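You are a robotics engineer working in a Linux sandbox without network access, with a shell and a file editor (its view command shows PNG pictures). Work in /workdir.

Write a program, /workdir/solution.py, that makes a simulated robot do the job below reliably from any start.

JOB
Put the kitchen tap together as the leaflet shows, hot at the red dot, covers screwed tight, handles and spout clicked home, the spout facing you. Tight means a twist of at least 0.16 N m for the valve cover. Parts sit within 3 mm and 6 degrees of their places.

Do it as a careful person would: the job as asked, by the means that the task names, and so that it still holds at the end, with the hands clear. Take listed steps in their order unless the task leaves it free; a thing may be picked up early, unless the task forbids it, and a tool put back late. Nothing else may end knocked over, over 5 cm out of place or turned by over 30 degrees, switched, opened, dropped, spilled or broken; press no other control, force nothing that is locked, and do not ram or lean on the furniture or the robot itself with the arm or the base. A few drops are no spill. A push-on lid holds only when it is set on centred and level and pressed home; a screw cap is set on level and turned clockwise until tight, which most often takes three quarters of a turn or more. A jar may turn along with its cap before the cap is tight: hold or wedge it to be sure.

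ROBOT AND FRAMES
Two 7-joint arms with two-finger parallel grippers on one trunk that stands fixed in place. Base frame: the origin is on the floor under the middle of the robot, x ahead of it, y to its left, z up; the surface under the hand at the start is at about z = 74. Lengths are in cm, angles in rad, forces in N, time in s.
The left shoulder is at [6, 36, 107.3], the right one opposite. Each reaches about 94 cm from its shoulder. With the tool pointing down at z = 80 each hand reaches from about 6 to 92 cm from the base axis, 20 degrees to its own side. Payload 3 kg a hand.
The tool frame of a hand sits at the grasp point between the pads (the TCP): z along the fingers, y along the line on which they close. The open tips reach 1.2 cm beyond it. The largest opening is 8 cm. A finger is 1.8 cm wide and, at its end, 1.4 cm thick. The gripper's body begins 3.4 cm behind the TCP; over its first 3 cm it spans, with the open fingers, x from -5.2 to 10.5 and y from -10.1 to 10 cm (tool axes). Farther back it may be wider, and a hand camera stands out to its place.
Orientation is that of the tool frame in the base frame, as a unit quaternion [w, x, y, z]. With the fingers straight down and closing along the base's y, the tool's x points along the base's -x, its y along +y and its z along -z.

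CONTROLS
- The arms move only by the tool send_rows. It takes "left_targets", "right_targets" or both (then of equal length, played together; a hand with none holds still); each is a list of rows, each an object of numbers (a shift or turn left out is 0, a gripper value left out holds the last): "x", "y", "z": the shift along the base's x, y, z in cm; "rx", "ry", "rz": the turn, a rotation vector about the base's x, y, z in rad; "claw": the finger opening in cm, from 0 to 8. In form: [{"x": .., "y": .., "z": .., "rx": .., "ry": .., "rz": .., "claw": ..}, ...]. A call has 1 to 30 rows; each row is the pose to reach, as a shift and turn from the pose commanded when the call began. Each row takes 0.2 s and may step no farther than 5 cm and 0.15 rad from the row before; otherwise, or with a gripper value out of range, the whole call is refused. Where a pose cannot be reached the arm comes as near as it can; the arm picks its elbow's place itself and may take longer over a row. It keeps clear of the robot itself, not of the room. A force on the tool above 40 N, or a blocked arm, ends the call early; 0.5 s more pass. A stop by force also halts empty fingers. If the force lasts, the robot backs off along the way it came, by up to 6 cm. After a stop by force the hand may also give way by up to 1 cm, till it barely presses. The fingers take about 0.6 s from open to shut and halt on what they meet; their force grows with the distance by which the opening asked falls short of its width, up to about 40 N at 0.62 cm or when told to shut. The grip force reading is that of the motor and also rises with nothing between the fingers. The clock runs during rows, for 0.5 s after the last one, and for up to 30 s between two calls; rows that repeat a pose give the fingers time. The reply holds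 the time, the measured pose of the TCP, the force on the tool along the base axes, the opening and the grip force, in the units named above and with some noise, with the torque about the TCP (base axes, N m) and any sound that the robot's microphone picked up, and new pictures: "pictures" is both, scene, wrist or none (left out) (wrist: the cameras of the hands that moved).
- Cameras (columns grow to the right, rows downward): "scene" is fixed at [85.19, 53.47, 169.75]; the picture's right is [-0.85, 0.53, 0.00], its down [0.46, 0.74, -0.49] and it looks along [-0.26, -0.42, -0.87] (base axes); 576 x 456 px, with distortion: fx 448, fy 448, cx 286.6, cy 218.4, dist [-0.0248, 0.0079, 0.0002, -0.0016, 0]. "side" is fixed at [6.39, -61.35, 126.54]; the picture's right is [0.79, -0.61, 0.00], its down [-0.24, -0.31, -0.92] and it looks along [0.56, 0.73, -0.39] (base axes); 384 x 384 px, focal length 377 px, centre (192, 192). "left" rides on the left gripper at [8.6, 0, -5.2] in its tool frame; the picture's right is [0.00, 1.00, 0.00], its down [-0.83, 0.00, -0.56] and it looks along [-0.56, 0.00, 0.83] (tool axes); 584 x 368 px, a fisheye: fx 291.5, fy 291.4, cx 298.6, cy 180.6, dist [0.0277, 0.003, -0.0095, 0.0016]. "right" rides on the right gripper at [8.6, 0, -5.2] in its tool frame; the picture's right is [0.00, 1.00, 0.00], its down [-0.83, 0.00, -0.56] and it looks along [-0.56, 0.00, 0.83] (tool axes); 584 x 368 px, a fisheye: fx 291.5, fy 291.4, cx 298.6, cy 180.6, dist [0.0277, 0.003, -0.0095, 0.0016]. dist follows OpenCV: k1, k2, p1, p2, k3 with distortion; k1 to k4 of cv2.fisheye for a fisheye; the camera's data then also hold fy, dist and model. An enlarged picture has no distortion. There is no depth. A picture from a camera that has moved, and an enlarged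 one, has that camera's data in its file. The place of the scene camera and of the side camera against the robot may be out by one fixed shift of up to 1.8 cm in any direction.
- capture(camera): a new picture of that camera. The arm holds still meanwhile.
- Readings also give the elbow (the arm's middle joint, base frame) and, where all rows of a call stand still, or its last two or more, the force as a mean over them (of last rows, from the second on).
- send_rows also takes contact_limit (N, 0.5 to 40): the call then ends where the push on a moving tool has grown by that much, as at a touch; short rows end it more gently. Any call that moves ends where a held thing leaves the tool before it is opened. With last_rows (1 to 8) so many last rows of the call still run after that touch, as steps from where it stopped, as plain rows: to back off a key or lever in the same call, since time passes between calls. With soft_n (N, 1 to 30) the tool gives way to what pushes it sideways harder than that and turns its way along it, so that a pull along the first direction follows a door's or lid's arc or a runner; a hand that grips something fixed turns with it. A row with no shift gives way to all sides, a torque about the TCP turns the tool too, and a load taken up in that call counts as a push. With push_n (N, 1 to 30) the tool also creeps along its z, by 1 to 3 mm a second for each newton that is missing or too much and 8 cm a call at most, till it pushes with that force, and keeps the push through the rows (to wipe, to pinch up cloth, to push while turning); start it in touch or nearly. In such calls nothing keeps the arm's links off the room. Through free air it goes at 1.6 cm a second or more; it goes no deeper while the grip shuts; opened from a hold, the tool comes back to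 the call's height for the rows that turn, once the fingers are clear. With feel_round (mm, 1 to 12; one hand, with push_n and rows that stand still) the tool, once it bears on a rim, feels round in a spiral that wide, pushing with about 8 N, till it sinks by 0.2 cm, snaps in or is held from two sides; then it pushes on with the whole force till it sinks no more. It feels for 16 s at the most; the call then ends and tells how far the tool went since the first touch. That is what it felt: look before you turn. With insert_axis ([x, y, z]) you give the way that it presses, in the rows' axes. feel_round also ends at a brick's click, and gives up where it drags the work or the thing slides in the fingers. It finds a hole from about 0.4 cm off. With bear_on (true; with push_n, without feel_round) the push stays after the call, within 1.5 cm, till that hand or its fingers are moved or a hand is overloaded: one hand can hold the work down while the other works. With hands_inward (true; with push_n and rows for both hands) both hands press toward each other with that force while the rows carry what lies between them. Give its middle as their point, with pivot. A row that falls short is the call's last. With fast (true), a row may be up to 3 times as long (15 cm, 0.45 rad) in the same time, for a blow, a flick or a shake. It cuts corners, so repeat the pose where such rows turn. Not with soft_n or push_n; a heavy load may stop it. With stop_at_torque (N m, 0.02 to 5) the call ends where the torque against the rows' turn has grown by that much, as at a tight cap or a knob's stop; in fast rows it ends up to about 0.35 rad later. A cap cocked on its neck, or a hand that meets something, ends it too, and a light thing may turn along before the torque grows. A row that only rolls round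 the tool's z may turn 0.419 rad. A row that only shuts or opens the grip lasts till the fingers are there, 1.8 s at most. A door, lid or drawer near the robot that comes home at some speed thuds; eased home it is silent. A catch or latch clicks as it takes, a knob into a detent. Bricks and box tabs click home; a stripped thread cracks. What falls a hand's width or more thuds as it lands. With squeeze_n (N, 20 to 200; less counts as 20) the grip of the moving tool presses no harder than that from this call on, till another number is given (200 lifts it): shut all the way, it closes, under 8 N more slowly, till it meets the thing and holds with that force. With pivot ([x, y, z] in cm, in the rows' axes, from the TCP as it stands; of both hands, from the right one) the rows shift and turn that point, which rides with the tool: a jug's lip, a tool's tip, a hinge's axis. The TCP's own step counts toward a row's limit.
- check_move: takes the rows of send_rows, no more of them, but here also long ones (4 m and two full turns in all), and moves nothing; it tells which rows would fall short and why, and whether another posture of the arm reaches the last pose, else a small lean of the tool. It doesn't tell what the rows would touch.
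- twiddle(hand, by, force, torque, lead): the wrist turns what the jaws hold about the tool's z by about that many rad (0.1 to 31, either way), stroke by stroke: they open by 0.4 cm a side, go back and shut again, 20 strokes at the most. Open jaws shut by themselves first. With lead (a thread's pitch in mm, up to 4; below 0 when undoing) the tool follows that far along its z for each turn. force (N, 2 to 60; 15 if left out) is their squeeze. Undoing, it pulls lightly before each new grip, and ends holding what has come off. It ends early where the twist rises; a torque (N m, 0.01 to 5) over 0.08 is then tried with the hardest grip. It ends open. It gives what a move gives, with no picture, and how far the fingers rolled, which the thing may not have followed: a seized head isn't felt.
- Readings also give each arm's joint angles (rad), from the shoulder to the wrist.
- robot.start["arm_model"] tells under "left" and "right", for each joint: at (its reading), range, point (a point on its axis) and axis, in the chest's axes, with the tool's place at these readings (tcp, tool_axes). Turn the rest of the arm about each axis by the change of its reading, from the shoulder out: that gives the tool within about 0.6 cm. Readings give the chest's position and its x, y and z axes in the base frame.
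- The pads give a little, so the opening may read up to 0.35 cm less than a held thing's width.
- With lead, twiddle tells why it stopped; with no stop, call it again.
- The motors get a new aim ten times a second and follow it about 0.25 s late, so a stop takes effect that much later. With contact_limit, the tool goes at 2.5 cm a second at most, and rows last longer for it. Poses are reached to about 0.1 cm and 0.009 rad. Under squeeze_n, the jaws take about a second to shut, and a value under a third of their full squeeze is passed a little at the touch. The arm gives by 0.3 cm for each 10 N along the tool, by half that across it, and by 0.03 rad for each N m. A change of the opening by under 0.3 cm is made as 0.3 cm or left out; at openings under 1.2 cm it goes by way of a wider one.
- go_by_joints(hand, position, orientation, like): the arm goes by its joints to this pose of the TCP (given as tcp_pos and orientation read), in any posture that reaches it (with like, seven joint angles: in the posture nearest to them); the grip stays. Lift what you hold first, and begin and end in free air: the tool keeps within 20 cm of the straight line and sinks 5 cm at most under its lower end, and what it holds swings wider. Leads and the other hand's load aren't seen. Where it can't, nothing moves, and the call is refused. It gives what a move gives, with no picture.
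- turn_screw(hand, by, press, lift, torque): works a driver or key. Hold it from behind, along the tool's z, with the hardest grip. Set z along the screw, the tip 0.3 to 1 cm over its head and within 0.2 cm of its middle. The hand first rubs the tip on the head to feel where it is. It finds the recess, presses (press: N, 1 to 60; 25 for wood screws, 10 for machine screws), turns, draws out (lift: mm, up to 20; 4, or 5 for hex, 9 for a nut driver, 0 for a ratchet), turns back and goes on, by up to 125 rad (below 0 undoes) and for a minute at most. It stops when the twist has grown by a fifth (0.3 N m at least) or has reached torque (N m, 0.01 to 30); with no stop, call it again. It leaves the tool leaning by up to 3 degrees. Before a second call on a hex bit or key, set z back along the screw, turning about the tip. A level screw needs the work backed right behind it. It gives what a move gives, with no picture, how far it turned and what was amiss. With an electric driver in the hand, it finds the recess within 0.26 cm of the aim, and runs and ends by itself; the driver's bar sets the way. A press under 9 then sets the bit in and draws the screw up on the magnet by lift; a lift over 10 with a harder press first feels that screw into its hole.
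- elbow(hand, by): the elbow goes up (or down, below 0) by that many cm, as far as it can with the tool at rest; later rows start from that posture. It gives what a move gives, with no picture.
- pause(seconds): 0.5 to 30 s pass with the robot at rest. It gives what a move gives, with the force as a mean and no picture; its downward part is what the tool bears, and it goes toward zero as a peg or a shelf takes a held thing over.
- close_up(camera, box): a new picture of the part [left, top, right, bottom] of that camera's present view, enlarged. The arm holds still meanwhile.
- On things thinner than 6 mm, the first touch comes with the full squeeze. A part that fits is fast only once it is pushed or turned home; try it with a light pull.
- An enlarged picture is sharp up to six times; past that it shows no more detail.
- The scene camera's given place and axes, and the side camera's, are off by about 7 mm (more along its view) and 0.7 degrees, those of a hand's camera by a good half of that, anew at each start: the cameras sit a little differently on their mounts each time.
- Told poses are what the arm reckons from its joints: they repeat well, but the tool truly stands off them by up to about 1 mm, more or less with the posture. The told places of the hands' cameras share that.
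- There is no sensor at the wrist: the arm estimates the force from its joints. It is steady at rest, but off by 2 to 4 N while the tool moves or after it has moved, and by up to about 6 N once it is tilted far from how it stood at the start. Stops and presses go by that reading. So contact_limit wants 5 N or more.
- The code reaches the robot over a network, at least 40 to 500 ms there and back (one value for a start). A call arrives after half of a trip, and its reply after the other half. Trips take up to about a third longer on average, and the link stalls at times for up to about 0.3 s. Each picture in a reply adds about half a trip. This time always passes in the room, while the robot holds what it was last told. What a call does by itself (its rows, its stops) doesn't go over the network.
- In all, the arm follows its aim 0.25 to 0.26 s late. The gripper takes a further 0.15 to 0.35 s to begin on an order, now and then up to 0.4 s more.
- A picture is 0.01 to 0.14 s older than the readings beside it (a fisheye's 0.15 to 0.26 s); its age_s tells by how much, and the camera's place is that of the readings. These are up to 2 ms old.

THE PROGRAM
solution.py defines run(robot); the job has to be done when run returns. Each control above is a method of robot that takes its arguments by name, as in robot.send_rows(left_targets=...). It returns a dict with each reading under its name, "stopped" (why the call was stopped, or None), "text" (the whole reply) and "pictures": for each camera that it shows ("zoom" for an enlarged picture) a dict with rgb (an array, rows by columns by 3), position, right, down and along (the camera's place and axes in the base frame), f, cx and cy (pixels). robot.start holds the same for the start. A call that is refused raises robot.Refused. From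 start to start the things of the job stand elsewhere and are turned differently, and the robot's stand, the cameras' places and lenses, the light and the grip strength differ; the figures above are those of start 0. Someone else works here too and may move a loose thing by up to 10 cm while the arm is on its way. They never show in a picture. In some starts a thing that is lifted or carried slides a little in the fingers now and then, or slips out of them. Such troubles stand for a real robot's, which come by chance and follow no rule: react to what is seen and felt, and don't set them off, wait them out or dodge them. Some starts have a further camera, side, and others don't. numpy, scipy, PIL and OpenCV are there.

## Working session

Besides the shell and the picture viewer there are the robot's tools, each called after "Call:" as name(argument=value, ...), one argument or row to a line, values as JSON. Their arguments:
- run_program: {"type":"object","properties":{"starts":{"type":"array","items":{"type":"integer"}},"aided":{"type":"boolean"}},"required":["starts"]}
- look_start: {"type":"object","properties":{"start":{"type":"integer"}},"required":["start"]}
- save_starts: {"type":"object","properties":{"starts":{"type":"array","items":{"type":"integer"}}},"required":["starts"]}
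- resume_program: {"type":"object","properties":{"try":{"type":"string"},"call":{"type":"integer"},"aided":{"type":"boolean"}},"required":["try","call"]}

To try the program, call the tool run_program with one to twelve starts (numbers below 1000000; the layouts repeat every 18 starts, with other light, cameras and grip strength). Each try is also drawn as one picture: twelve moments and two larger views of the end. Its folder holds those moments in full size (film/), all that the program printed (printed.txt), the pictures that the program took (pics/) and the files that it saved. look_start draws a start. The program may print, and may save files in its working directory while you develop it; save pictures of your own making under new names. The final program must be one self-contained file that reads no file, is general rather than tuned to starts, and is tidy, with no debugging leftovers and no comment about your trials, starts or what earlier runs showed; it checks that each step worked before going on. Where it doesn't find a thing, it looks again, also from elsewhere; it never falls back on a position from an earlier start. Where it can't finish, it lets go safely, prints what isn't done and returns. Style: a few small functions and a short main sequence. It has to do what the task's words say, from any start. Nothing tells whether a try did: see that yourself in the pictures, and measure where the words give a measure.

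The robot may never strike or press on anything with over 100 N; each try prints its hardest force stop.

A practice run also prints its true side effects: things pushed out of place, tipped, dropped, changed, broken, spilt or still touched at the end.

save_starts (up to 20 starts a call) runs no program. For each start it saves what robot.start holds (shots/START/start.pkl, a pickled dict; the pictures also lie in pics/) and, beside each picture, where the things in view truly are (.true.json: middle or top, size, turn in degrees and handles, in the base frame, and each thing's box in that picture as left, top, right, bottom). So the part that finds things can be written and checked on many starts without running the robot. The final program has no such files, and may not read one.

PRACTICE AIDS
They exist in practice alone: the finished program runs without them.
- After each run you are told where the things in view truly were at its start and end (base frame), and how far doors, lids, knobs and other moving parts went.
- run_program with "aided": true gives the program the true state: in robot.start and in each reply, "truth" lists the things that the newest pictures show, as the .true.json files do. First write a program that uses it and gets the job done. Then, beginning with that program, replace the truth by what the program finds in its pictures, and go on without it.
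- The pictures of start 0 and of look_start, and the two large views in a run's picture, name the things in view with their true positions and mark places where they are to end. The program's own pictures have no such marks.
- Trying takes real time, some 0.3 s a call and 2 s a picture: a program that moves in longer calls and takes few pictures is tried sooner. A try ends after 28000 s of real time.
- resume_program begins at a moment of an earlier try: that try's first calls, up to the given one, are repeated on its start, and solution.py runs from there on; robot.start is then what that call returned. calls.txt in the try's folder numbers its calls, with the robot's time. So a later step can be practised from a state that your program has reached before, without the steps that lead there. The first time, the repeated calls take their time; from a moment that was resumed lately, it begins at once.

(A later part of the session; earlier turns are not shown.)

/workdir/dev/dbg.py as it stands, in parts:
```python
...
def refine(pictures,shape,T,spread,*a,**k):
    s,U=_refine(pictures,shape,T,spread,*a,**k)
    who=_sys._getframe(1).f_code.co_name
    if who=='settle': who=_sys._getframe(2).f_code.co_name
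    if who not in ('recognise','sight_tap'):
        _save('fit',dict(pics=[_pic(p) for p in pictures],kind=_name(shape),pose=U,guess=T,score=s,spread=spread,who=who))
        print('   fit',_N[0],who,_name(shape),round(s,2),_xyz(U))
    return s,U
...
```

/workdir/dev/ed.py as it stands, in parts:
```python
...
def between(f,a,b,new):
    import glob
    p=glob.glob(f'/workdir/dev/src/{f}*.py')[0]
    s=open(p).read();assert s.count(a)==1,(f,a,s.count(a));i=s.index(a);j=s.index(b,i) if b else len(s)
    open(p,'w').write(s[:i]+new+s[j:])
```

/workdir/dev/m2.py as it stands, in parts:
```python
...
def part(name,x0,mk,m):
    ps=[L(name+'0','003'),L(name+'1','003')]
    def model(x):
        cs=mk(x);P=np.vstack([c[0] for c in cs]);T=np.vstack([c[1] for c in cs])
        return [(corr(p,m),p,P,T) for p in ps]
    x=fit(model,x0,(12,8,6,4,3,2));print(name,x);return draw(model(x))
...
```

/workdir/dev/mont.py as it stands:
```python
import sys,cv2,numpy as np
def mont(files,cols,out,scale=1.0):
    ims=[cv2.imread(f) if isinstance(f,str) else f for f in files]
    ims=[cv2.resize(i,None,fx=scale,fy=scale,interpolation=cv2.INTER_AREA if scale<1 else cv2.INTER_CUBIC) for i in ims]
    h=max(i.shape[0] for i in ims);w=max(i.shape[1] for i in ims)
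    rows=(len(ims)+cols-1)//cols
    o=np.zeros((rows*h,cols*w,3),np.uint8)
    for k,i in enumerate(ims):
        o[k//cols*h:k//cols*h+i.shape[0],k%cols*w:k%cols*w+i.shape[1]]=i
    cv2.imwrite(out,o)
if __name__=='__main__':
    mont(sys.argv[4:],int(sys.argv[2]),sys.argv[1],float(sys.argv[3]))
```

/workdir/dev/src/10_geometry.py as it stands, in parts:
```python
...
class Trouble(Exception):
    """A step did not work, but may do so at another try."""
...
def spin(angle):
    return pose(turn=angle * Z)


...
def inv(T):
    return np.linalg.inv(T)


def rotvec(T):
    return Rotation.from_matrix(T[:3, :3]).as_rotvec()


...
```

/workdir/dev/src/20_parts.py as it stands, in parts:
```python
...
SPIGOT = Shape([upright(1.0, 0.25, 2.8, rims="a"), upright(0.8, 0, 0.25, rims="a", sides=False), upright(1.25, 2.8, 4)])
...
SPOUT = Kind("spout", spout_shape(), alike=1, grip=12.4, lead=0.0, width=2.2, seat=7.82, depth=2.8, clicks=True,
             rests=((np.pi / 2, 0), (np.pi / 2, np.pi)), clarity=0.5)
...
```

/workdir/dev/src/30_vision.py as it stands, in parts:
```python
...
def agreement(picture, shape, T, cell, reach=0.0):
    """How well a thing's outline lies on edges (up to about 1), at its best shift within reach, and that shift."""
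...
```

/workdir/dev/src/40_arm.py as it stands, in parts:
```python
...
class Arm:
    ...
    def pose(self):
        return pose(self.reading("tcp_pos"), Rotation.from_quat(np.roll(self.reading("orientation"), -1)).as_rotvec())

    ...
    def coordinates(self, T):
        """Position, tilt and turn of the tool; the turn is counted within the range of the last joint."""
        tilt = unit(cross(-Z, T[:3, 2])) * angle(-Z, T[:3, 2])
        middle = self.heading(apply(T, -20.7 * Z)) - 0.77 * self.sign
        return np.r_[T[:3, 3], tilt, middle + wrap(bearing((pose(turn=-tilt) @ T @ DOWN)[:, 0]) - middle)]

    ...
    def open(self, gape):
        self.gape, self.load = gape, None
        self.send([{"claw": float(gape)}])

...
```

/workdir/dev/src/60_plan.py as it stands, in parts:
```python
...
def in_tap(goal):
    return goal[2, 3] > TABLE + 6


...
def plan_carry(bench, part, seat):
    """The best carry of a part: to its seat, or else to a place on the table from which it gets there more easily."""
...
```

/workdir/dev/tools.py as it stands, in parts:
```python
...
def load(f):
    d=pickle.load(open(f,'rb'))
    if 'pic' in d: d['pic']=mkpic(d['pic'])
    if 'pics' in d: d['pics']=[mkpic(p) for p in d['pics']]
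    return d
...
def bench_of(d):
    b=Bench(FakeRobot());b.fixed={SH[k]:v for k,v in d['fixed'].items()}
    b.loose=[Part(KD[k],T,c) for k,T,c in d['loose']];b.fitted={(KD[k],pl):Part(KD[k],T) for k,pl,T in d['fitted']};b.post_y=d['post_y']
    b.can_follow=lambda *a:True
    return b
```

```bash
cd /workdir/dev; cat src/70_steps.py; cat dbg.py; cat t13.py; cat build.py
```

```text
# ---------------------------------------------------------------- taking a part

def find(bench, kind, place):
    """The loose part for a place: the one of its colour, or most to its side. Looks round again if none is known."""
    colour = place if kind.marks else ""
    for number in range(1, len(ROUNDS) + 3):
        parts = [part for part in bench.loose if part.kind is kind and part.colour in (colour, "")]
        if parts:
            return max(parts, key=lambda part: (part.colour == colour, part.middle[1] * bench.post_y[place]))
        bench.survey(number)
    raise Missing(f"the {kind.name} is nowhere to be seen")


def check_place(bench, arm, part):
    """Look at a loose part and correct its pose."""
    kind, before = part.kind, part.pose
    picture = arm.look(part.middle, kind.shape.radius + 1.5)
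    against_fixtures = picture.mask(kind.shape, before) & bench.fixtures_in(picture, 0.3)
    score, part.pose = settle(picture, bench.things_in(picture, arm) | against_fixtures, kind, before, 1.0)
    if score < 0.35 or part not in bench.loose:
        bench.forget(part)
        raise Trouble(f"the {kind.name} is not where it was")
    if angle(part.pose[:3, 2], before[:3, 2]) > 1:
        raise Trouble(f"the {kind.name} lies the other way round")
    if kind.alike > 6 and np.sin(part.tilt) < 0.1:
        part.pose[:3, :3] = before[:3, :3]


def close_on(bench, arm, part, take, width):
    """Shut the jaws on a part on the table, looking at it on the way down."""
    grip = inv(part.pose) @ take
    bench.tried.append(take)
    bench.park(bench.other(arm))
    arm.open(width + GAPE)
    bench.travel(arm, hover(take))
    bench.scan(arm, near=part.middle)
    for distance in (4.5, 0):
        check_place(bench, arm, part)
        if arm.clearance(part.pose @ grip, bench.obstacles(without=part), arm.gape) < 0.1:
            raise Trouble(f"something is in the way of the {part.kind.name}")
        arm.move(part.pose @ grip @ pose(-distance * Z), step=0.5, contact_limit=9)
    arm.shut()
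    bench.forget(part)


def pick(bench, carry):
    """Take a part up from the table."""
    arm, part, centred = carry.arm, carry.part, inv(carry.take) @ carry.part.pose
    close_on(bench, arm, part, carry.take, carry.width)
    if not -0.55 < arm.reading("opening") - carry.width < 0.9:
        raise Trouble(f"the jaws did not close on the {part.kind.name}")
    arm.load = Part(part.kind, inv(arm.pose) @ part.pose, part.colour)
    arm.load.pose[1, 3] = centred[1, 3]
    arm.back_off()


def nudge(bench, arm, part, take, width):
    """Squeeze a part that lies awkwardly, which turns it along the jaws, and slide it out into the open."""
    close_on(bench, arm, part, take, width)
    cloud, start = bench.obstacles(), arm.pose

    def room(T):
        way = [start + share * (T - start) for share in (0.25, 0.5, 0.75, 1)]
        gaps = [arm.clearance(P, cloud, width + GAPE) for P in way]
        return (arm.reaches(T) and min(gaps) > 0.2) * norm(cloud - T[:3, 3]).min()

    goal = max([start] + [pose(apply(spin(a), 4 * X)) @ start for a in turns(12)], key=room)
    arm.move(goal, step=0.5, contact_limit=9)
    let_go(arm)
    bench.look_over(arm)


def check_load(arm):
    """Look at the part in the jaws and correct its pose there if it has slid; returns whether it was made out."""
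    part, tool, kind = arm.load, arm.pose, arm.load.kind
    picture, held = arm.look(apply(tool, part.middle), kind.shape.radius + 1), tool @ part.pose
    y = arm.reading("opening") / 2 + 0.85
    shape = kind.shape.behind([Rod(*apply(inv(part.pose), [(0, y, -4), (0, y, 1.2)]), 0.9, **PLAIN) for y in (y, -y)])
    score, T = refine([picture], shape, held, (0.02, 0.02, 0.2, 0, 0, 0.03), tool)
    rolls = (0, np.pi / 6) if kind is VALVE else (0,)
    guesses = [tool @ pose(turn=a * Y) @ part.pose @ spin(roll) for a in np.arange(-0.6, 0.61, 0.06) for roll in rolls]
    guess = search(picture, shape, guesses, 0.9, unit(tool[:3, 3] - picture.eye))[0]
    slid_score, slid = refine([picture], shape, guess, (0.2, 0.05, 0.2, 0.01, 0.1, 0.03), tool)
    if slid_score > score + 0.1:
        score, T = slid_score, slid
    if score < 0.45 * kind.clarity:
        return False
    part.pose, part.colour = inv(tool) @ T, part.colour or colour_of(picture, kind, T)
    return True


# ---------------------------------------------------------------- putting it in, or down

def push(arm, T, beyond, limit):
    """Go straight down through a pose until the push reaches a limit; returns the height left over that pose."""
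    way = arm.pose[2, 3] - T[2, 3] + beyond
    start = pose(np.r_[T[:2, 3] - arm.pose[:2, 3], 0]) @ arm.pose
    path = [raised(start, -step) for step in np.linspace(0, way, min(30, int(abs(way) / 0.1) + 2))]
    stopped = arm.send(rows_for(path, arm.pose), contact_limit=limit)
    left = arm.pose[2, 3] - T[2, 3]
    if not stopped and left + beyond > 0.25:
        arm.send([{"z": float(left + beyond)}])
    return left


def let_go(arm):
    """Open the jaws and back off from the part."""
    arm.open(max(arm.gape, arm.reading("opening") + 1))
    arm.move(arm.pose @ pose(-4 * Z), hover(arm.pose), step=1.5)


def set_down(bench, arm, goal):
    """Put the held part on the table, and see how it comes to rest."""
    part = arm.load
    bench.travel(arm, hover(goal @ inv(part.pose)))
    if part.kind is not SPOUT:
        check_load(arm)
    T = goal @ inv(part.pose)
    arm.move(raised(T, 2), step=0.5, contact_limit=9)
    push(arm, T, 0.2, 6)
    let_go(arm)
    bench.look_over(arm)


def socket_shift(bench, pictures, kind, place):
    """How far the socket for a part shows from where the tap's pose puts it."""
    shape, height = {VALVE: (POST, 0), COVER: (VALVE_HEAD, VALVE.seat), HANDLE: (STEM, VALVE.seat),
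                     BUSH: (SOCKET, 0), SPOUT: (FLANGE, BUSH.seat)}[kind]
    T = bench.fitted[VALVE, place].pose if kind is COVER else bench.tap @ pose((0, bench.post_y[place], height))
    score, seen = refine(pictures, shape, T, (0.1, 0.1, 0, 0, 0, 0.05))
    return pose(seen[:3, 3] - T[:3, 3]) if score > 0.3 and norm(seen[:3, 3] - T[:3, 3]) < 0.3 else np.eye(4)


def sight_spout(bench, arm, goal):
    """See the held spout with the other hand's camera, from two sides; returns the pictures that show the bush."""
    other, part, tool = bench.other(arm), arm.load, arm.pose
    point, close, wide = apply(goal, 6 * Z), [], []
    for turn in (0.3, -0.7):
        bench.aim(other, point, 30, other.heading(point) + turn * other.sign, 0.9)
        close.append(other.look(point, 5))
        wide.append(other.look(apply(tool, part.middle), 14))
    guesses = [tool @ pose(turn=a * Y) @ part.pose for a in np.arange(-0.4, 0.41, 0.04)]
    T = max(guesses, key=lambda T: sum(agreement(picture, SPOUT.shape, T, 0.3, 0.6)[0] for picture in wide))
    T = refine(wide, SPOUT.shape, T, (0.3, 0.3, 0.3, 0.05, 0.05, 0.05), reaches=(0.8, 0.5, 0.25, 0.12, 0.08))[1]
    score, T = refine(close, SPIGOT, T, (0.1, 0.1, 0.1, 0, 0, 0))
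    if score < 0.25:
        raise Trouble("the spout does not sit well in the jaws")
    part.pose = inv(tool) @ T
    return close


def line_up(bench, arm, goal, place):
    """Bring the held part over its socket; returns the tool pose at which it will be home."""
    part, kind = arm.load, arm.load.kind
    if kind is SPOUT:
        bench.travel(arm, raised(goal @ inv(part.pose), kind.depth + 3))
        pictures = sight_spout(bench, arm, goal)
    else:
        bench.travel(arm, hover(goal @ inv(part.pose)))
        pictures = [arm.look(apply(goal, (kind.depth - 1) * Z), 4)]
        if not check_load(arm) or part.colour not in (place, ""):
            raise Trouble(f"the {kind.name} in the jaws is not as it should be")
    if Judge(bench.obstacles()).putting(arm, raised(goal, 0.2), part, arm.reading("opening") - 1) == np.inf:
        raise Trouble(f"the {kind.name} has slid too far in the jaws")
    home = socket_shift(bench, pictures, kind, place) @ goal @ inv(part.pose)
    arm.move(raised(home, kind.depth + 2), step=1)
    arm.move(raised(home, kind.depth + 0.8), step=0.5, contact_limit=9)
    return home


def insert(bench, arm, goal, place):
    """Lower the held part into its socket, feeling for it if need be, and let go."""
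    kind, arm.clicks = arm.load.kind, 0
    for attempt in range(3):
        home = line_up(bench, arm, goal, place)
        part = bench.fitted[kind, place] = Part(kind, goal)
        left = push(arm, home, 0.4, 8)
        if left > kind.depth - 0.45:
            arm.send([{}] * 2, push_n=12, feel_round=2 + attempt, insert_axis=[0, 0, -1])
            left = arm.pose[2, 3] - home[2, 3]
        if left < kind.depth - 0.45:
            if kind.clicks and not arm.clicks:
                push(arm, raised(arm.pose, -left), 1.8, 30)
            part.fast = arm.clicks > 0 or kind is VALVE
            return let_go(arm)
        del bench.fitted[kind, place]
        arm.move(raised(arm.pose, 2), step=1)
    raise Trouble(f"the {kind.name} does not go into its place")


def fetch(bench, kind, place):
    """Bring a part from the table into its place, by way of other places on the table if need be."""
    for _ in range(6):
        part = find(bench, kind, place)
        carry = plan_carry(bench, part, bench.seat(kind, place))
        squeeze = None if carry else plan_nudge(bench, part)
        if squeeze:
            nudge(bench, *squeeze)
            continue
        carry = carry or plan_clearing(bench, part)
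        if not carry:
            bench.forget(part)
            break
        pick(bench, carry)
        if in_tap(carry.goal):
            return insert(bench, carry.arm, carry.goal, place)
        set_down(bench, carry.arm, carry.goal)
    raise Trouble(f"no way is found to bring the {kind.name} to its place")


# ---------------------------------------------------------------- making it fast

def inspect(bench, part):
    """The pose in which the camera sees a part in the tap, or None if it is not there."""
    kind, T = part.kind, part.pose
    shape = {VALVE: VALVE_HEAD, BUSH: FLANGE}.get(kind, kind.shape)
    point = apply(T, shape.middle + Z)
    arm = min(bench.arms, key=lambda arm: norm(arm.pose[:3, 3] - point))
    bench.park(bench.other(arm))
    bench.aim(arm, point, 16 + 1.4 * shape.radius, arm.heading(point), 0.7)
    picture = arm.look(point, shape.radius + 2)
    cell = max(0.08, 0.02 * shape.radius)
    yaws = np.arange(-0.52, 0.53, 2 * cell / shape.radius) if kind.alike <= 6 else [0]
    guesses = [raised(T, height) @ spin(a) for height in np.arange(0, kind.depth + 0.3, 1.5 * cell) for a in yaws]
    score, T = max((refine([picture], shape, T, (0.02, 0.02, 0.2, 0, 0, 0.05))
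                    for T in search(picture, shape, guesses, 0, cell=cell)[:3]), key=lambda item: item[0])
    return T if score > 0.6 * kind.clarity else None


def approach(bench, part, poses, opening, height):
    """Bring a hand to a height over the best of some poses at a part in the tap; returns the arm and that pose."""
    arm, T = plan_touch(bench, part, poses, opening)
    arm.open(opening)
    bench.travel(arm, hover(T))
    arm.move(T @ pose(-height * Z), step=0.5, contact_limit=9)
    arm.clicks = 0
    return arm, T


def from_above(part, height):
    return [pose(apply(part.pose, height * Z), a * Z) @ DOWN for a in turns(36)]


def screw_tight(bench, part):
    """Turn a cover until the twist shows that it is tight."""
    arm, _ = approach(bench, part, from_above(part, 2.45), COVER.width + GAPE, 0)
    for _ in range(3):
        arm.reply = arm.robot.twiddle(hand=arm.side, by=31, force=20, torque=0.35, lead=1.5)
        part.fast = "torque" in (arm.reply["stopped"] or "")
        if part.fast:
            break
    arm.open(COVER.width + GAPE)
    arm.back_off()


def press_home(bench, part):
    """Press on top of a part with the finger tips."""
    top, opening = {VALVE: (3.13, 1.3), HANDLE: (3.2, 0), BUSH: (2.9, 1.5)}[part.kind]
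    arm, T = approach(bench, part, from_above(part, top + 1.22), opening, part.kind.depth + 0.5)
    push(arm, T, 0, 7)
    push(arm, T, 1.8, 30)
    part.fast = part.fast or arm.clicks > 0 or not part.kind.clicks
    arm.back_off()


def turn_home(bench, part, seen):
    """Take hold of a part where it was seen, turn it the right way and press it down."""
    poses = [T for T, _ in grips(Part(part.kind, seen))]
    arm, T = approach(bench, part, poses, part.kind.width + GAPE, 0)
    arm.shut()
    home = part.pose @ inv(seen) @ T
    arm.follow(arm.route([arm.pose, raised(home, T[2, 3] - home[2, 3])], turn=0.03), stop_at_torque=0.6)
    push(arm, raised(arm.pose, home[2, 3] - T[2, 3]), 2.2, 35)
    part.fast = part.fast or arm.clicks > 0
    let_go(arm)


def make_fast(bench, kind, place):
    """Screw, press or turn a part home, until it is seen to be there."""
    part = bench.fitted[kind, place]
    for _ in range(4):
        seen = inspect(bench, part)
        if seen is None:
            del bench.fitted[kind, place]
            raise Trouble(f"the {kind.name} is not in its place")
        home = part.fast and abs(seen[2, 3] - part.pose[2, 3]) < 0.25
        if kind.clicks and abs(rotvec(seen @ inv(part.pose))[2]) > 0.07 or kind is SPOUT and not home:
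            turn_home(bench, part, seen)
        elif home:
            part.pose[:3, :3] = seen[:3, :3]
            return
        elif kind is COVER:
            screw_tight(bench, part)
        else:
            press_home(bench, part)
    raise Missing(f"the {kind.name} does not go home")


# ---------------------------------------------------------------- the job

def recover(bench):
    """Put down what is still held, get the hands clear and look at the place again."""
    for arm in bench.arms:
        if arm.load:
            held = Part(arm.load.kind, arm.pose @ arm.load.pose)
            bench.fitted = {key: part for key, part in bench.fitted.items()
                            if part.kind is not held.kind or norm(part.middle[:2] - held.middle[:2]) > 2 or part.fast}
            arm.back_off()
            set_down(bench, arm, plan_return(bench, arm))
        elif arm.pose[2, 3] < TABLE + 30 and bench.post_y:
            arm.open(arm.gape)
            arm.back_off()
            bench.look_over(arm)


def install(bench, kind, place):
    """One step of the leaflet."""
    if (kind, place) not in bench.fitted:
        fetch(bench, kind, place)
    make_fast(bench, kind, place)


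def persist(bench, step, *arguments):
    """Do a step, and try it again after a mishap."""
    for attempt in range(8):
        try:
            if attempt:
                recover(bench)
            return step(bench, *arguments)
        except Trouble as trouble:
            print(f"Trying again: {trouble}.")
    raise Missing("a step failed again and again")


def withdraw(bench):
    """Leave nothing in the hands, and take them clear."""
    if any(arm.load for arm in bench.arms):
        recover(bench)
    for arm in bench.arms:
        bench.park(arm)


def run(robot):
    bench, to_do = Bench(robot), list(STEPS)
    try:
        persist(bench, Bench.measure)
        persist(bench, Bench.survey)
        while to_do:
            persist(bench, install, *to_do[0])
            to_do.pop(0)
        print("The tap is together.")
    except (Missing, robot.Refused) as reason:
        print(f"Stopped: {reason}. Not done:", ", ".join(f"{place} {kind.name}" for kind, place in to_do))
    try:
        persist(bench, withdraw)
    except (Missing, robot.Refused):
        print("The hands could not be taken clear.")
import pickle as _pk, time as _time, sys as _sys
np.set_printoptions(precision=2, suppress=True, linewidth=170)
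_N=[0];_TRUTH=[None];_T0=[0]
def _xyz(T): return np.round(np.r_[T[:3,3],np.degrees(angle(T[:3,2],Z)),np.degrees(bearing(T[:3,0]))],2)
def _save(name,obj):
    _N[0]+=1;_pk.dump(obj,open(f'{_N[0]:03d}_{name}.pkl','wb'))
def _pic(p): return dict(rgb=p.rgb,fisheye=p.fisheye,focal=p.focal,centre=p.centre,dist=p.dist,told=p.told,pose=p.pose)
def _name(shape):
    for k in KINDS:
        if k.shape.cloud is shape.cloud: return k.name
    return [k for k,v in globals().items() if v is shape][0]
def _state(b): return dict(fixed={_name(k):v for k,v in b.fixed.items()},loose=[(p.kind.name,p.pose,p.colour) for p in b.loose],fitted=[(k[0].name,k[1],p.pose) for k,p in b.fitted.items()],post_y=b.post_y,mounts=[a.mount for a in b.arms],tints=[a.table_tint for a in b.arms])
def _truth_of(name,near):
    c=[t for t in _TRUTH[0] or [] if name in t['name'].split()[-1]]
    return min(c,key=lambda t:norm(np.array(t['centre'])-near)) if c else None
def _wrap(name,post,pre=lambda *a:None):
    f=globals()[name]
    def g(*a,**k):
        t=_time.process_time();pre(*a);r=f(*a,**k);post(r,round(_time.process_time()-t,1),*a);return r
    globals()[name]=g
def _p_rec(r,t,picture,things,pixel,kinds,reach):
    s,p=r;print('   recognise',_N[0]+1,round(s,2),p.kind.name,p.colour,_xyz(p.pose),'cpu',t)
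    _save('rec',dict(pic=_pic(picture),things=things,pixel=pixel,reach=reach,kind=p.kind.name,pose=p.pose,score=s))
_wrap('recognise',_p_rec)
_wrap('place_outline',lambda r,t,*a: print('   outline',a[2],round(r[0],2),_xyz(r[1])))
_refine=refine
def refine(pictures,shape,T,spread,*a,**k):
    s,U=_refine(pictures,shape,T,spread,*a,**k)
    who=_sys._getframe(1).f_code.co_name
    if who=='settle': who=_sys._getframe(2).f_code.co_name
    if who not in ('recognise','sight_tap'):
        _save('fit',dict(pics=[_pic(p) for p in pictures],kind=_name(shape),pose=U,guess=T,score=s,spread=spread,who=who))
        print('   fit',_N[0],who,_name(shape),round(s,2),_xyz(U))
    return s,U
def _p_plan(r,t,b,part,*a):
    c=lambda T:np.round(r.arm.coordinates(T)[[0,1,2,3,4,6]],1)
    print('PLAN',_T0[0],part.kind.name,part.colour,_xyz(part.pose)[:4].round(1),r and (r.arm.side,round(r.width,1),c(r.take),c(r.goal@inv(r.part.pose)@r.take),round(np.degrees(angle(r.goal[:3,2],Z)))),'cpu',t)
    _save('plan' if r else 'noplan',dict(_state(b),part=(part.kind.name,part.pose),args=a))
_wrap('plan_nudge',lambda r,t,*a: print('NUDGE',r and (r[0].side,r[0].coordinates(r[2]).round(1),round(r[3],1))));_wrap('plan_carry',_p_plan);_wrap('plan_clearing',_p_plan)
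_wrap('plan_touch',lambda r,t,*a: print('  touch',_sys._getframe(3).f_code.co_name,r[0].side,np.round(r[0].coordinates(r[1]),1)))
_B=[0]
def _p_load(r,t,arm,ok=None):
    L=arm.load;D=L.pose@inv(_B[0]);t=_truth_of(L.kind.name,apply(arm.pose,L.middle));d=L.middle-apply(_B[0],L.kind.shape.middle)
    big=norm(d)>.12 or norm(rotvec(D))>.04 or r is False
    tr=t and (apply(inv(arm.pose),t['centre'])-L.middle,t['tilt'],round(np.degrees(angle((arm.pose@L.pose)[:3,2],Z))))
    print('  LOAD' if big or tr and (norm(tr[0])>.2 or abs(tr[1]-tr[2])>2) else '   load',r is not False,arm.reading('opening'),d,rotvec(D),'true-fit',tr)
_wrap('check_load',_p_load,lambda arm:_B.__setitem__(0,arm.load.pose.copy()))
_wrap('sight_spout',lambda r,t,b,arm,g:_p_load(True,t,arm),lambda b,arm,g:_B.__setitem__(0,arm.load.pose.copy()))
_wrap('socket_shift',lambda r,t,*a: print('  shift',r[:3,3]))
_wrap('inspect',lambda r,t,b,p: print('  seen',p.kind.name,p.fast,None if r is None else (round(float(r[2,3]-p.pose[2,3]),2),round(np.degrees(rotvec(r@inv(p.pose))[2])))))
_wrap('push',lambda r,t,arm,T,beyond,limit: print('  push',limit,'left',round(r,2),'off',arm.pose[:2,3]-T[:2,3],'F',arm.reading('ft_force'),bool(arm.reply['stopped'])))
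class _Spy:
    def __init__(s,r): s._r=r;s.n=0
    def __getattr__(s,name):
        f=getattr(s._r,name)
        if not callable(f) or name=='Refused': return f
        def g(**k):
            s.n+=1;r=f(**k);_TRUTH[0]=r.get('truth') or _TRUTH[0];_T0[0]=f"#{s.n}"
            odd=[l[:70] for l in r['text'].split('\n') if l.startswith('heard') or (name=='twiddle' or 'feel_round' in k) and not l.startswith(('left_','right_','chest','time_s','stop','strokes')) and 'joints allow' not in l]
            if r.get('stopped') and 'changed by as much as was asked' not in r['stopped']: odd.append('STOP '+r['stopped'].split('): ')[-1][:60])
            if name=='check_move': odd=[f'{a}: {b}'[:140] for a,b in r.items() if 'fall short' in a]
            if odd: print('  #',s.n,name[:7],r.get('time_s'),*odd)
            return r
        return g
def _log():
    import builtins
    log=open('log.txt','w');real=builtins.print
    def tee(*a,**k):
        real(*a,file=log,flush=True)
        if str(a[0]).startswith(('Trying','Stopped','The ')): real(*a)
    globals()['print']=tee
_run=run
def run(robot):
    _log();_run(_Spy(robot));print('cpu',round(_time.process_time()))
_survey=Bench.survey
def survey(b,number=0):
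    print('SURVEY',number);_survey(b,number);_save('state',_state(b))
    print('  loose',[(p.kind.name,p.colour,*np.round(p.middle[:2],1).tolist()) for p in b.loose])
Bench.survey=survey
from tools import *
import time
for f in sorted(glob.glob('/workdir/runs/02[01]*/*_fit.pkl')):
    d=pickle.load(open(f,'rb'))
    if d['who']!='sight_spout' or d['kind']!='spout': continue
    d=load(f);n=int(f[-11:-8]);close=load(f[:-11]+f'{n+1:03d}_fit.pkl')['pics'];wide=d['pics'];G=d['guess'];t=time.time()
    guesses=[G@pose(12.4*Z)@pose(s*Z,a*X)@pose(-12.4*Z) for a in np.arange(-.4,.41,.04) for s in (-.6,0,.6)]
    guesses.sort(key=lambda T:-sum(agreement(p,SPOUT.shape,T,.2,.4)[0] for p in wide))
    R=[refine(wide,SPOUT.shape,T,(.3,.3,.3,.05,.05,.05),reaches=(r,.4,.25,.25,.12,.08)) for T in guesses[:4] for r in (.8,.4)]
    s,T=max(R,key=lambda r:r[0]);s2,U=refine(close,SPIGOT,T,(.1,.1,.1,0,0,0))
    print(f[14:25],round(d['score'],2),np.round([r[0] for r in R],2),round(s2,2),(U[:3,3]-G[:3,3]).round(2),np.degrees(rotvec(U@inv(G))).round(1),round(time.time()-t,1))
import sys,glob
src=''.join(open(f).read() for f in sorted(glob.glob('/workdir/dev/src/*.py')))
src=src.rstrip()+'\n'
for extra in sys.argv[1:]: src+='\n\n'+open('/workdir/dev/'+extra).read()
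open('/workdir/solution.py','w').write(src)
compile(src,'s','exec')
```

```bash
cd /workdir/dev; python3 t13.py; cat tools.py | head -60
```

```text
020_start0/ 0.61 [0.61 0.61 0.61 0.61 0.62 0.45 0.61 0.43] 0.62 [0.08 0.39 0.12] [ 1.  -0.1  0.4] 2.3
020_start14 0.59 [0.59 0.59 0.59 0.59 0.59 0.59 0.59 0.59] 0.67 [-0.14 -0.02 -0.05] [-1.2  0.6  0. ] 2.3
020_start5/ 0.63 [0.63 0.63 0.63 0.63 0.63 0.63 0.63 0.63] 0.61 [-0.13  0.53  0.18] [1.  0.4 0.8] 2.3
020_start8/ 0.55 [0.55 0.55 0.55 0.55 0.55 0.55 0.55 0.55] 0.61 [-0.25  0.14  0.38] [-1.3  0.5  0.4] 2.3
021_start18 0.6 [0.6  0.6  0.6  0.6  0.6  0.6  0.59 0.6 ] 0.58 [ 0.28 -0.08 -0.13] [-0.4 -0.6 -1.1] 2.3
021_start19 0.58 [0.57 0.57 0.58 0.58 0.58 0.57 0.58 0.58] 0.67 [0.05 0.38 0.18] [0.9 0.3 0.8] 2.3
021_start20 0.6 [0.6  0.6  0.6  0.61 0.6  0.6  0.6  0.6 ] 0.66 [0.02 0.02 0.39] [-1.  -0.5  0.2] 2.3
021_start21 0.63 [0.64 0.63 0.64 0.63 0.63 0.63 0.63 0.64] 0.64 [0.18 0.37 0.29] [ 1.2 -0.3  0.9] 2.0
021_start22 0.54 [0.54 0.54 0.55 0.55 0.54 0.54 0.55 0.56] 0.65 [0.04 0.2  0.08] [1.1 0.6 0.5] 2.0
021_start23 0.61 [0.61 0.6  0.61 0.61 0.61 0.61 0.61 0.61] 0.65 [-0.01  0.44  0.24] [ 0.8 -0.1  0.4] 2.0
021_start24 0.59 [0.6  0.6  0.59 0.59 0.6  0.6  0.6  0.59] 0.57 [-0.1   1.01  0.16] [3.3 0.2 0.3] 2.0
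021_start25 0.38 [0.57 0.47 0.64 0.47 0.46 0.45 0.45 0.45] 0.65 [-0.    1.23 -0.23] [ 4.  -0.7 -5.2] 2.3
021_start25 0.61 [0.61 0.61 0.61 0.61 0.61 0.61 0.61 0.59] 0.63 [-0.02  1.31 -0.38] [ 4.8 -0.4 -2. ] 2.3
021_start26 0.63 [0.63 0.63 0.63 0.63 0.63 0.63 0.41 0.41] 0.66 [0.19 0.2  0.21] [ 0.8 -0.8 -0.3] 2.3
021_start31 0.61 [0.62 0.61 0.61 0.61 0.61 0.61 0.4  0.4 ] 0.59 [-0.05 -0.14  0.18] [-1.4  0.   0.5] 2.3
021_start35 0.54 [0.51 0.45 0.33 0.36 0.47 0.45 0.54 0.5 ] 0.65 [0.03 0.85 0.28] [ 2.8  0.4 -7.5] 2.3
import sys,glob,json,pickle,cv2,numpy as np
sys.path.insert(0,'/workdir/dev')
from mont import mont
np.set_printoptions(precision=3,suppress=True,linewidth=160)
def source(): return ''.join(open(f).read() for f in sorted(glob.glob('/workdir/dev/src/*.py')))
import types
S=types.ModuleType('S');sys.modules['S']=S
for f in sorted(glob.glob('/workdir/dev/src/*.py')): exec(compile(open(f).read(),f,'exec'),S.__dict__)
globals().update({k:v for k,v in S.__dict__.items() if not k.startswith('__')})
def overlay(pic,items,scale=1,text=None):
    im=cv2.resize(pic.rgb[...,::-1].copy(),None,fx=scale,fy=scale,interpolation=cv2.INTER_CUBIC)
    for shape,T in items:
        for u,v in (pic.project(apply(T,shape.outline(T,pic.eye)[0]))+.5)*scale-.5:
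            if abs(u)<5000 and abs(v)<5000: cv2.circle(im,(int(u*16),int(v*16)),14,(0,255,0),-1,cv2.LINE_AA,4)
    if text: cv2.putText(im,text,(5,22),0,.7,(0,255,255),2)
    return im
def loadpic(path):
    d=json.load(open(path.replace('.png','.json')));d={k:(np.array(v) if isinstance(v,list) else v) for k,v in d.items()}
    d['rgb']=cv2.imread(path)[...,::-1].copy();return d
def mkpic(d):
    p=Picture.__new__(Picture);p.__dict__.update(d);p.smooth=cv2.GaussianBlur(p.rgb.astype(np.float32),(0,0),1.0);p.fields={};return p
def load(f):
    d=pickle.load(open(f,'rb'))
    if 'pic' in d: d['pic']=mkpic(d['pic'])
    if 'pics' in d: d['pics']=[mkpic(p) for p in d['pics']]
    return d
SH={k.name:k.shape for k in KINDS};SH.update({k:v for k,v in S.__dict__.items() if isinstance(v,Shape)})
KD={k.name:k for k in KINDS}
def sq(im,n=584):
    s=n/max(im.shape[:2]);im=cv2.resize(im,None,fx=s,fy=s);o=np.zeros((n,n,3),np.uint8);o[:im.shape[0],:im.shape[1]]=im[:n,:n];return o

class FakeRobot:
    Refused=RuntimeError
    start=pickle.load(open('/workdir/shots/0/start.pkl','rb'))
def bench_of(d):
    b=Bench(FakeRobot());b.fixed={SH[k]:v for k,v in d['fixed'].items()}
    b.loose=[Part(KD[k],T,c) for k,T,c in d['loose']];b.fitted={(KD[k],pl):Part(KD[k],T) for k,pl,T in d['fitted']};b.post_y=d['post_y']
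    b.can_follow=lambda *a:True
    return b
```

```bash
cd /workdir/dev; grep -n "sight_spout\|LOAD\|seen spout" ../runs/021_start25/log.txt | tail -12; grep -n "sight_spout\|seen spout" ../runs/021_start35/log.txt | tail; ls ../runs/022_start25 | head -20; cat ed.py
```

```text
23:  LOAD True 2.19 [-0.09 -0.08 -0.02] [ 0. -0. -0.] true-fit None
148:  LOAD True 2.58 [ 0.07 -0.07 -0.09] [-0.   -0.    0.01] true-fit None
183:   fit 116 sight_spout spout 0.38 [69.69  8.11 87.36  5.38  1.42]
184:   fit 117 sight_spout SPIGOT 0.2 [69.65  8.23 87.37  5.38  1.42]
191:   fit 122 sight_spout spout 0.61 [69.43  8.74 87.12  2.13 -1.87]
192:   fit 123 sight_spout SPIGOT 0.63 [69.34  8.83 87.24  2.13 -1.87]
193:  LOAD True 2.16 [0.03 0.06 0.53] [0.03 0.04 0.02] true-fit None
202:  seen spout True (-0.06, 0)
152:   fit 96 sight_spout spout 0.54 [69.7  -1.08 87.85  1.94 -7.68]
153:   fit 97 sight_spout SPIGOT 0.64 [69.71 -1.03 87.91  1.94 -7.68]
163:  seen spout True (-0.09, 0)
calls.txt
film
film.png
model.pkl
pics
printed.txt
solution.py
def sub(f,a,b):
    import glob
    p=glob.glob(f'/workdir/dev/src/{f}*.py')[0]
    s=open(p).read();assert s.count(a)==1,(f,a,s.count(a));open(p,'w').write(s.replace(a,b))
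def between(f,a,b,new):
    import glob
    p=glob.glob(f'/workdir/dev/src/{f}*.py')[0]
    s=open(p).read();assert s.count(a)==1,(f,a,s.count(a));i=s.index(a);j=s.index(b,i) if b else len(s)
    open(p,'w').write(s[:i]+new+s[j:])
```

```bash
cd /workdir/dev; python3 - <<'E'
from ed import *
between('70','    guesses = [tool @ pose(turn=a * Y) @ part.pose for a in np.arange(-0.4, 0.41, 0.04)]','        raise Trouble("the spout does not sit','''    guesses = [tool @ pose(turn=pitch * Y) @ part.pose @ pose(slide * Z, roll * Z)
               for pitch, slide, roll in product(np.arange(-0.4, 0.41, 0.04), (-0.6, 0, 0.6), (-0.12, 0, 0.12))]
    guesses.sort(key=lambda T: -sum(agreement(picture, SPOUT.shape, T, 0.2, 0.4)[0] for picture in wide))
    fits = [refine(wide, SPOUT.shape, T, (0.3, 0.3, 0.3, 0.05, 0.05, 0.05), reaches=(reach, 0.4, 0.25, 0.25, 0.12, 0.08))
            for T, reach in product(guesses[:4], (0.8, 0.4))]
    score, T = refine(close, SPIGOT, max(fits, key=lambda fit: fit[0])[1], (0.1, 0.1, 0.1, 0, 0, 0))
    if score < 0.4:
''')
E
cat > t13.py <<'E'
from tools import *
import time
for f in sorted(glob.glob('/workdir/runs/02[01]*/*_fit.pkl')):
    d=pickle.load(open(f,'rb'))
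    if d['who']!='sight_spout' or d['kind']!='spout': continue
    d=load(f);n=int(f[-11:-8]);close=load(f[:-11]+f'{n+1:03d}_fit.pkl')['pics'];wide=d['pics'];G=d['guess'];t=time.time()
    guesses=[G@pose(12.4*Z)@pose(s*Z,a*X)@pose(-12.4*Z)@spin(r) for a in np.arange(-.4,.41,.04) for s in (-.6,0,.6) for r in (-.12,0,.12)]
    guesses.sort(key=lambda T:-sum(agreement(p,SPOUT.shape,T,.2,.4)[0] for p in wide))
    R=[refine(wide,SPOUT.shape,T,(.3,.3,.3,.05,.05,.05),reaches=(r,.4,.25,.25,.12,.08)) for T in guesses[:4] for r in (.8,.4)]
    s,T=max(R,key=lambda r:r[0]);s2,U=refine(close,SPIGOT,T,(.1,.1,.1,0,0,0))
    print(f[14:25],round(d['score'],2),np.round([r[0] for r in R],2),round(s2,2),(U[:3,3]-G[:3,3]).round(2),np.degrees(rotvec(U@inv(G))).round(1),round(time.time()-t,1))
E
python3 t13.py; cat t12.py; cat t11.py
```

```text
020_start0/ 0.61 [0.61 0.61 0.61 0.61 0.62 0.45 0.61 0.43] 0.62 [0.08 0.39 0.12] [ 1.  -0.1  0.4] 3.5
020_start14 0.59 [0.59 0.59 0.59 0.59 0.59 0.59 0.59 0.57] 0.67 [-0.14 -0.02 -0.05] [-1.2  0.6  0. ] 2.9
020_start5/ 0.63 [0.63 0.63 0.63 0.63 0.63 0.63 0.63 0.49] 0.61 [-0.13  0.54  0.18] [0.9 0.4 0.8] 3.3
020_start8/ 0.55 [0.55 0.55 0.55 0.55 0.55 0.55 0.55 0.55] 0.61 [-0.25  0.14  0.38] [-1.3  0.5  0.4] 2.5
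021_start18 0.6 [0.6  0.6  0.6  0.6  0.6  0.6  0.59 0.6 ] 0.58 [ 0.28 -0.08 -0.13] [-0.4 -0.6 -1.1] 2.2
021_start19 0.58 [0.57 0.57 0.58 0.58 0.58 0.57 0.58 0.53] 0.67 [0.05 0.38 0.18] [0.9 0.3 0.8] 2.2
021_start20 0.6 [0.6  0.6  0.6  0.61 0.6  0.6  0.54 0.47] 0.66 [0.02 0.02 0.39] [-1.  -0.5  0.2] 2.2
021_start21 0.63 [0.64 0.63 0.64 0.63 0.63 0.63 0.64 0.64] 0.64 [0.18 0.37 0.29] [ 1.2 -0.2  0.9] 2.2
021_start22 0.54 [0.54 0.54 0.55 0.55 0.56 0.55 0.56 0.55] 0.66 [0.04 0.19 0.08] [1.1 0.6 0.6] 2.3
021_start23 0.61 [0.61 0.6  0.61 0.61 0.61 0.61 0.6  0.57] 0.65 [-0.01  0.44  0.24] [ 0.8 -0.1  0.4] 2.2
021_start24 0.59 [0.6  0.6  0.59 0.59 0.6  0.6  0.59 0.54] 0.57 [-0.1   1.01  0.15] [3.3 0.2 0.3] 2.2
021_start25 0.38 [0.64 0.64 0.64 0.64 0.64 0.64 0.64 0.64] 0.64 [ 0.    1.23 -0.23] [ 3.9 -0.7 -5.2] 2.3
021_start25 0.61 [0.61 0.61 0.62 0.61 0.61 0.61 0.61 0.61] 0.63 [-0.02  1.31 -0.38] [ 4.8 -0.4 -2. ] 2.3
021_start26 0.63 [0.63 0.63 0.63 0.63 0.63 0.63 0.41 0.41] 0.66 [0.19 0.2  0.21] [ 0.8 -0.8 -0.3] 3.3
021_start31 0.61 [0.62 0.61 0.61 0.61 0.61 0.61 0.4  0.4 ] 0.59 [-0.05 -0.14  0.18] [-1.4  0.   0.5] 3.3
021_start35 0.54 [0.55 0.55 0.55 0.55 0.55 0.56 0.55 0.56] 0.66 [0.04 0.84 0.29] [ 2.5  0.1 -7.7] 3.3
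from tools import *
from collections import Counter
rng=np.random.default_rng(int(sys.argv[1]));seen={}
for f in sorted(glob.glob('/workdir/runs/01[5-9]_start*/*_state.pkl'),reverse=True):
    d=pickle.load(open(f,'rb'))
    if 'post_y' in d and len(d['loose'])==8 and all(abs(T[2,2])>.9 or k=='spout' for k,T,c in d['loose']): seen[int(f.split('start')[1].split('/')[0])%18]=d
print(sorted(seen));C=Counter();bad=[]
def can(b,p,ways):
    j=Judge(b.obstacles(without=p));return any(j(a,T,w+GAPE)<np.inf for T,w in ways for a in b.arms)
for rep in range(int(sys.argv[2])):
  for n,d in seen.items():
    d.setdefault('fitted',[]);b=bench_of(d)
    for kind,place in STEPS:
        p=max([q for q in b.loose if q.kind is kind and q.colour in(place,'')],key=lambda q:q.middle[1]*b.post_y[place])
        b.forget(p);cloud=b.obstacles()
        for k in range(20):
            rest=kind.rests[rng.integers(len(kind.rests))] if rng.random()<.5 else kind.rests[1]
            T=spin(rng.uniform(0,7))@kind.on_table(*rest)[0];a=rng.uniform(0,7)
            T=pose(np.r_[p.middle[:2]+rng.uniform(1,11)*np.array([np.cos(a),np.sin(a)])-apply(T,kind.shape.middle)[:2],0])@T
            q=Part(kind,T);low=cloud[cloud[:,2]<q.cloud[:,2].max()+.3]
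            if norm(q.cloud[:,None,:2]-low[:,:2]).min()>.55 and q.middle[0]<b.fixed[LEAFLET][0,3]: break
        b.loose.append(q)
        r='grip' if can(b,q,grips(q,True)) else 'nudge' if can(b,q,straddles(q)) else None
        if not r:
            keep=b.loose;b.loose=[q]
            r='clear' if can(b,q,grips(q,True)) or can(b,q,straddles(q)) else 'FAIL'
            b.loose=keep
            if r=='FAIL': print(n,kind.name,round(np.degrees(q.tilt)),q.middle.round(1),'tap',b.tap[:2,3].round(),'leaf',b.fixed[LEAFLET][:2,3].round(),flush=True)
        C[r]+=1;b.forget(q);b.fitted[kind,place]=Part(kind,b.seat(kind,place))
print(C)
from tools import *
import time
for f in sys.argv[1:]:
  for f in sorted(glob.glob('/workdir/runs/'+f))[:1]:
    d=pickle.load(open(f,'rb'));b=bench_of(d)
    p=[q for q in b.loose if np.allclose(q.pose,d['part'][1])][0]
    t=time.time();r=plan_carry(b,p,d['args'][0]);c=lambda T:np.round(r.arm.coordinates(T)[[0,1,2,3,4,6]],1)
    print(f[-22:-9],p.kind.name,round(np.degrees(p.tilt)),r and (r.arm.side,round(r.width,1),c(r.take),c(r.goal@inv(r.part.pose)@r.take),round(np.degrees(angle(r.goal[:3,2],Z)))),round(time.time()-t))
    if not r:
        n=plan_nudge(b,p);print('  nudge',n and (n[0].side,n[0].coordinates(n[2]).round(1),n[3]),round(time.time()-t))
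        r=plan_clearing(b,p);print('  clear',r and (r.part.kind.name,r.width,c(r.take)))
```

```bash
cd /workdir/dev; cat > t14.py <<'E'
from tools import *
import time
t=time.time();n=0
for f in sorted(glob.glob('/workdir/runs/'+sys.argv[1]+'/*_plan.pkl')):
    d=pickle.load(open(f,'rb'));b=bench_of(d)
    if not d['args']: continue
    p=[q for q in b.loose if np.allclose(q.pose,d['part'][1])][0]
    if p.kind.name not in sys.argv[2:]: continue
    r=plan_carry(b,p,d['args'][0]);c=lambda T:np.round(r.arm.coordinates(T)[[0,1,2,3,4,6]],1);n+=1
    print(f[14:25],p.kind.name,round(np.degrees(p.tilt)),r and (r.arm.side,round(r.cost,1),c(r.goal@inv(r.part.pose)@r.take),in_tap(r.goal)),flush=True)
print(n,round(time.time()-t))
E
timeout 550 python3 t14.py '021*' spout
```

```text
021_start18 spout 90 ('right', np.float64(6.3), array([64.6, 13.5, 94.2,  0.9, -0. ,  1.6]), np.True_)
021_start19 spout 90 ('right', np.float64(6.1), array([69.5, -6.4, 94.2,  0.9,  0. ,  1.6]), np.True_)
021_start20 spout 90 ('right', np.float64(6.0), array([64.4, -1.4, 94.2,  0.9, -0. ,  1.6]), np.True_)
021_start21 spout 90 ('right', np.float64(6.0), array([64.5,  3.6, 94.2,  0.9, -0. ,  1.6]), np.True_)
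021_start22 spout 90 ('right', np.float64(6.1), array([74.5, -6.3, 94.2,  0.9,  0. ,  1.6]), np.True_)
021_start23 spout 90 ('right', np.float64(6.1), array([74.6, -1.4, 94.2,  0.9,  0. ,  1.6]), np.True_)
021_start24 spout 90 ('right', np.float64(6.3), array([74.6,  3.6, 94.2,  0.9, -0. ,  1.6]), np.True_)
021_start25 spout 90 ('right', np.float64(6.3), array([69.5,  8.6, 94.2,  0.9,  0. ,  1.6]), np.True_)
021_start25 spout 90 ('right', np.float64(5.9), array([69.5,  8.6, 94.2,  0.9,  0. ,  1.6]), np.True_)
021_start26 spout 90 ('right', np.float64(6.3), array([64.5, -1.3, 94.2,  0.9, -0. ,  1.6]), np.True_)
021_start31 spout 90 ('right', np.float64(6.2), array([64.4, 13.6, 94.2,  0.9,  0. ,  1.6]), np.True_)
021_start35 spout 90 ('right', np.float64(6.1), array([69.6, -1.3, 94.2,  0.9,  0. ,  1.6]), np.True_)
12 2
```

```bash
cd /workdir/dev; grep -h "^PLAN.*spout" ../runs/021*/log.txt | cut -c1-220; timeout 500 python3 t12.py 5 1
```

```text
PLAN #304 spout  [62.6 -6.5 75.2 90. ] ('right', 2.2, array([ 63.2, -18.9,  75.6,   0.7,   0. ,  -1.5]), array([64.6, 13.5, 94.2,  0.9, -0. ,  1.6]), 0) cpu 0.2
PLAN #258 spout  [ 69.1 -21.4  75.2  90. ] ('right', 2.2, array([ 69.2, -33.8,  75.6,   0.7,   0. ,  -1.6]), array([69.5, -6.4, 94.2,  0.9,  0. ,  1.6]), 0) cpu 0.2
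PLAN #270 spout  [ 65.9 -21.5  75.2  90. ] ('right', 2.2, array([ 66.5, -33.9,  75.6,   0.7,   0. ,  -1.5]), array([64.4, -1.4, 94.2,  0.9, -0. ,  1.6]), 0) cpu 0.1
PLAN #269 spout  [ 69.8 -15.8  75.2  90. ] ('right', 2.2, array([ 71.4, -28.1,  75.6,   0.7,   0.1,  -1.4]), array([64.5,  3.6, 94.2,  0.9, -0. ,  1.6]), 0) cpu 0.2
PLAN #324 spout  [ 77.9 -23.   75.2  90. ] ('right', 2.2, array([ 78.5, -35.4,  75.6,   0.7,   0. ,  -1.5]), array([74.5, -6.3, 94.2,  0.9,  0. ,  1.6]), 0) cpu 0.2
PLAN #272 spout  [ 74.8 -21.3  75.2  90. ] ('right', 2.2, array([ 74.3, -33.6,  75.6,   0.7,  -0. ,  -1.6]), array([74.6, -1.4, 94.2,  0.9,  0. ,  1.6]), 0) cpu 0.1
PLAN #253 spout  [ 77.8 -13.   75.2  90. ] ('right', 2.2, array([ 77.3, -25.4,  75.6,   0.7,  -0. ,  -1.6]), array([74.6,  3.6, 94.2,  0.9, -0. ,  1.6]), 0) cpu 0.2
PLAN #369 spout  [ 71.1 -12.4  75.2  90. ] ('right', 2.2, array([ 70.4, -24.8,  75.6,   0.7,  -0. ,  -1.6]), array([69.5,  8.6, 94.2,  0.9,  0. ,  1.6]), 0) cpu 0.1
PLAN #397 spout  [ 42.7 -29.6  75.2  90. ] ('right', 2.2, array([ 48.2, -18.5,  75.6,  -0.6,   0.3,   1.1]), array([69.5,  8.6, 94.2,  0.9,  0. ,  1.6]), 0) cpu 0.1
PLAN #249 spout  [ 68.6 -16.5  75.2  90. ] ('right', 2.2, array([ 67.3, -28.8,  75.6,   0.7,  -0.1,  -1.7]), array([64.5, -1.3, 94.2,  0.9, -0. ,  1.6]), 0) cpu 0.1
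PLAN #280 spout  [63.6 -6.6 75.2 90. ] ('right', 2.2, array([ 65.2, -18.8,  75.6,   0.7,   0.1,  -1.4]), array([64.4, 13.6, 94.2,  0.9,  0. ,  1.6]), 0) cpu 0.1
PLAN #307 spout  [ 72.6 -21.2  75.2  90. ] ('right', 2.2, array([ 72.1, -33.6,  75.6,   0.7,  -0. ,  -1.6]), array([69.6, -1.3, 94.2,  0.9,  0. ,  1.6]), 0) cpu 0.2
[4, 5, 6, 8, 9, 10, 11, 12, 13, 14, 15, 16, 17]
4 valve 85 [90.6 -3.5 75.2] tap [75. -6.] leaf [95. -6.]
Counter({'grip': 100, 'nudge': 3, 'FAIL': 1})
```

```bash
cd /workdir/dev; python3 build.py dbg.py; cat ok.py
```

```text
import sys,re,glob
# quick tally from logs
for d in sorted(glob.glob(f'/workdir/runs/{sys.argv[1]}')):
    t=open(d+'/log.txt').read()
    print(d[14:],'OK' if 'The tap is together' in t else 'FAIL',[m for m in re.findall(r'Trying again: the (.*)\.',t)])
```

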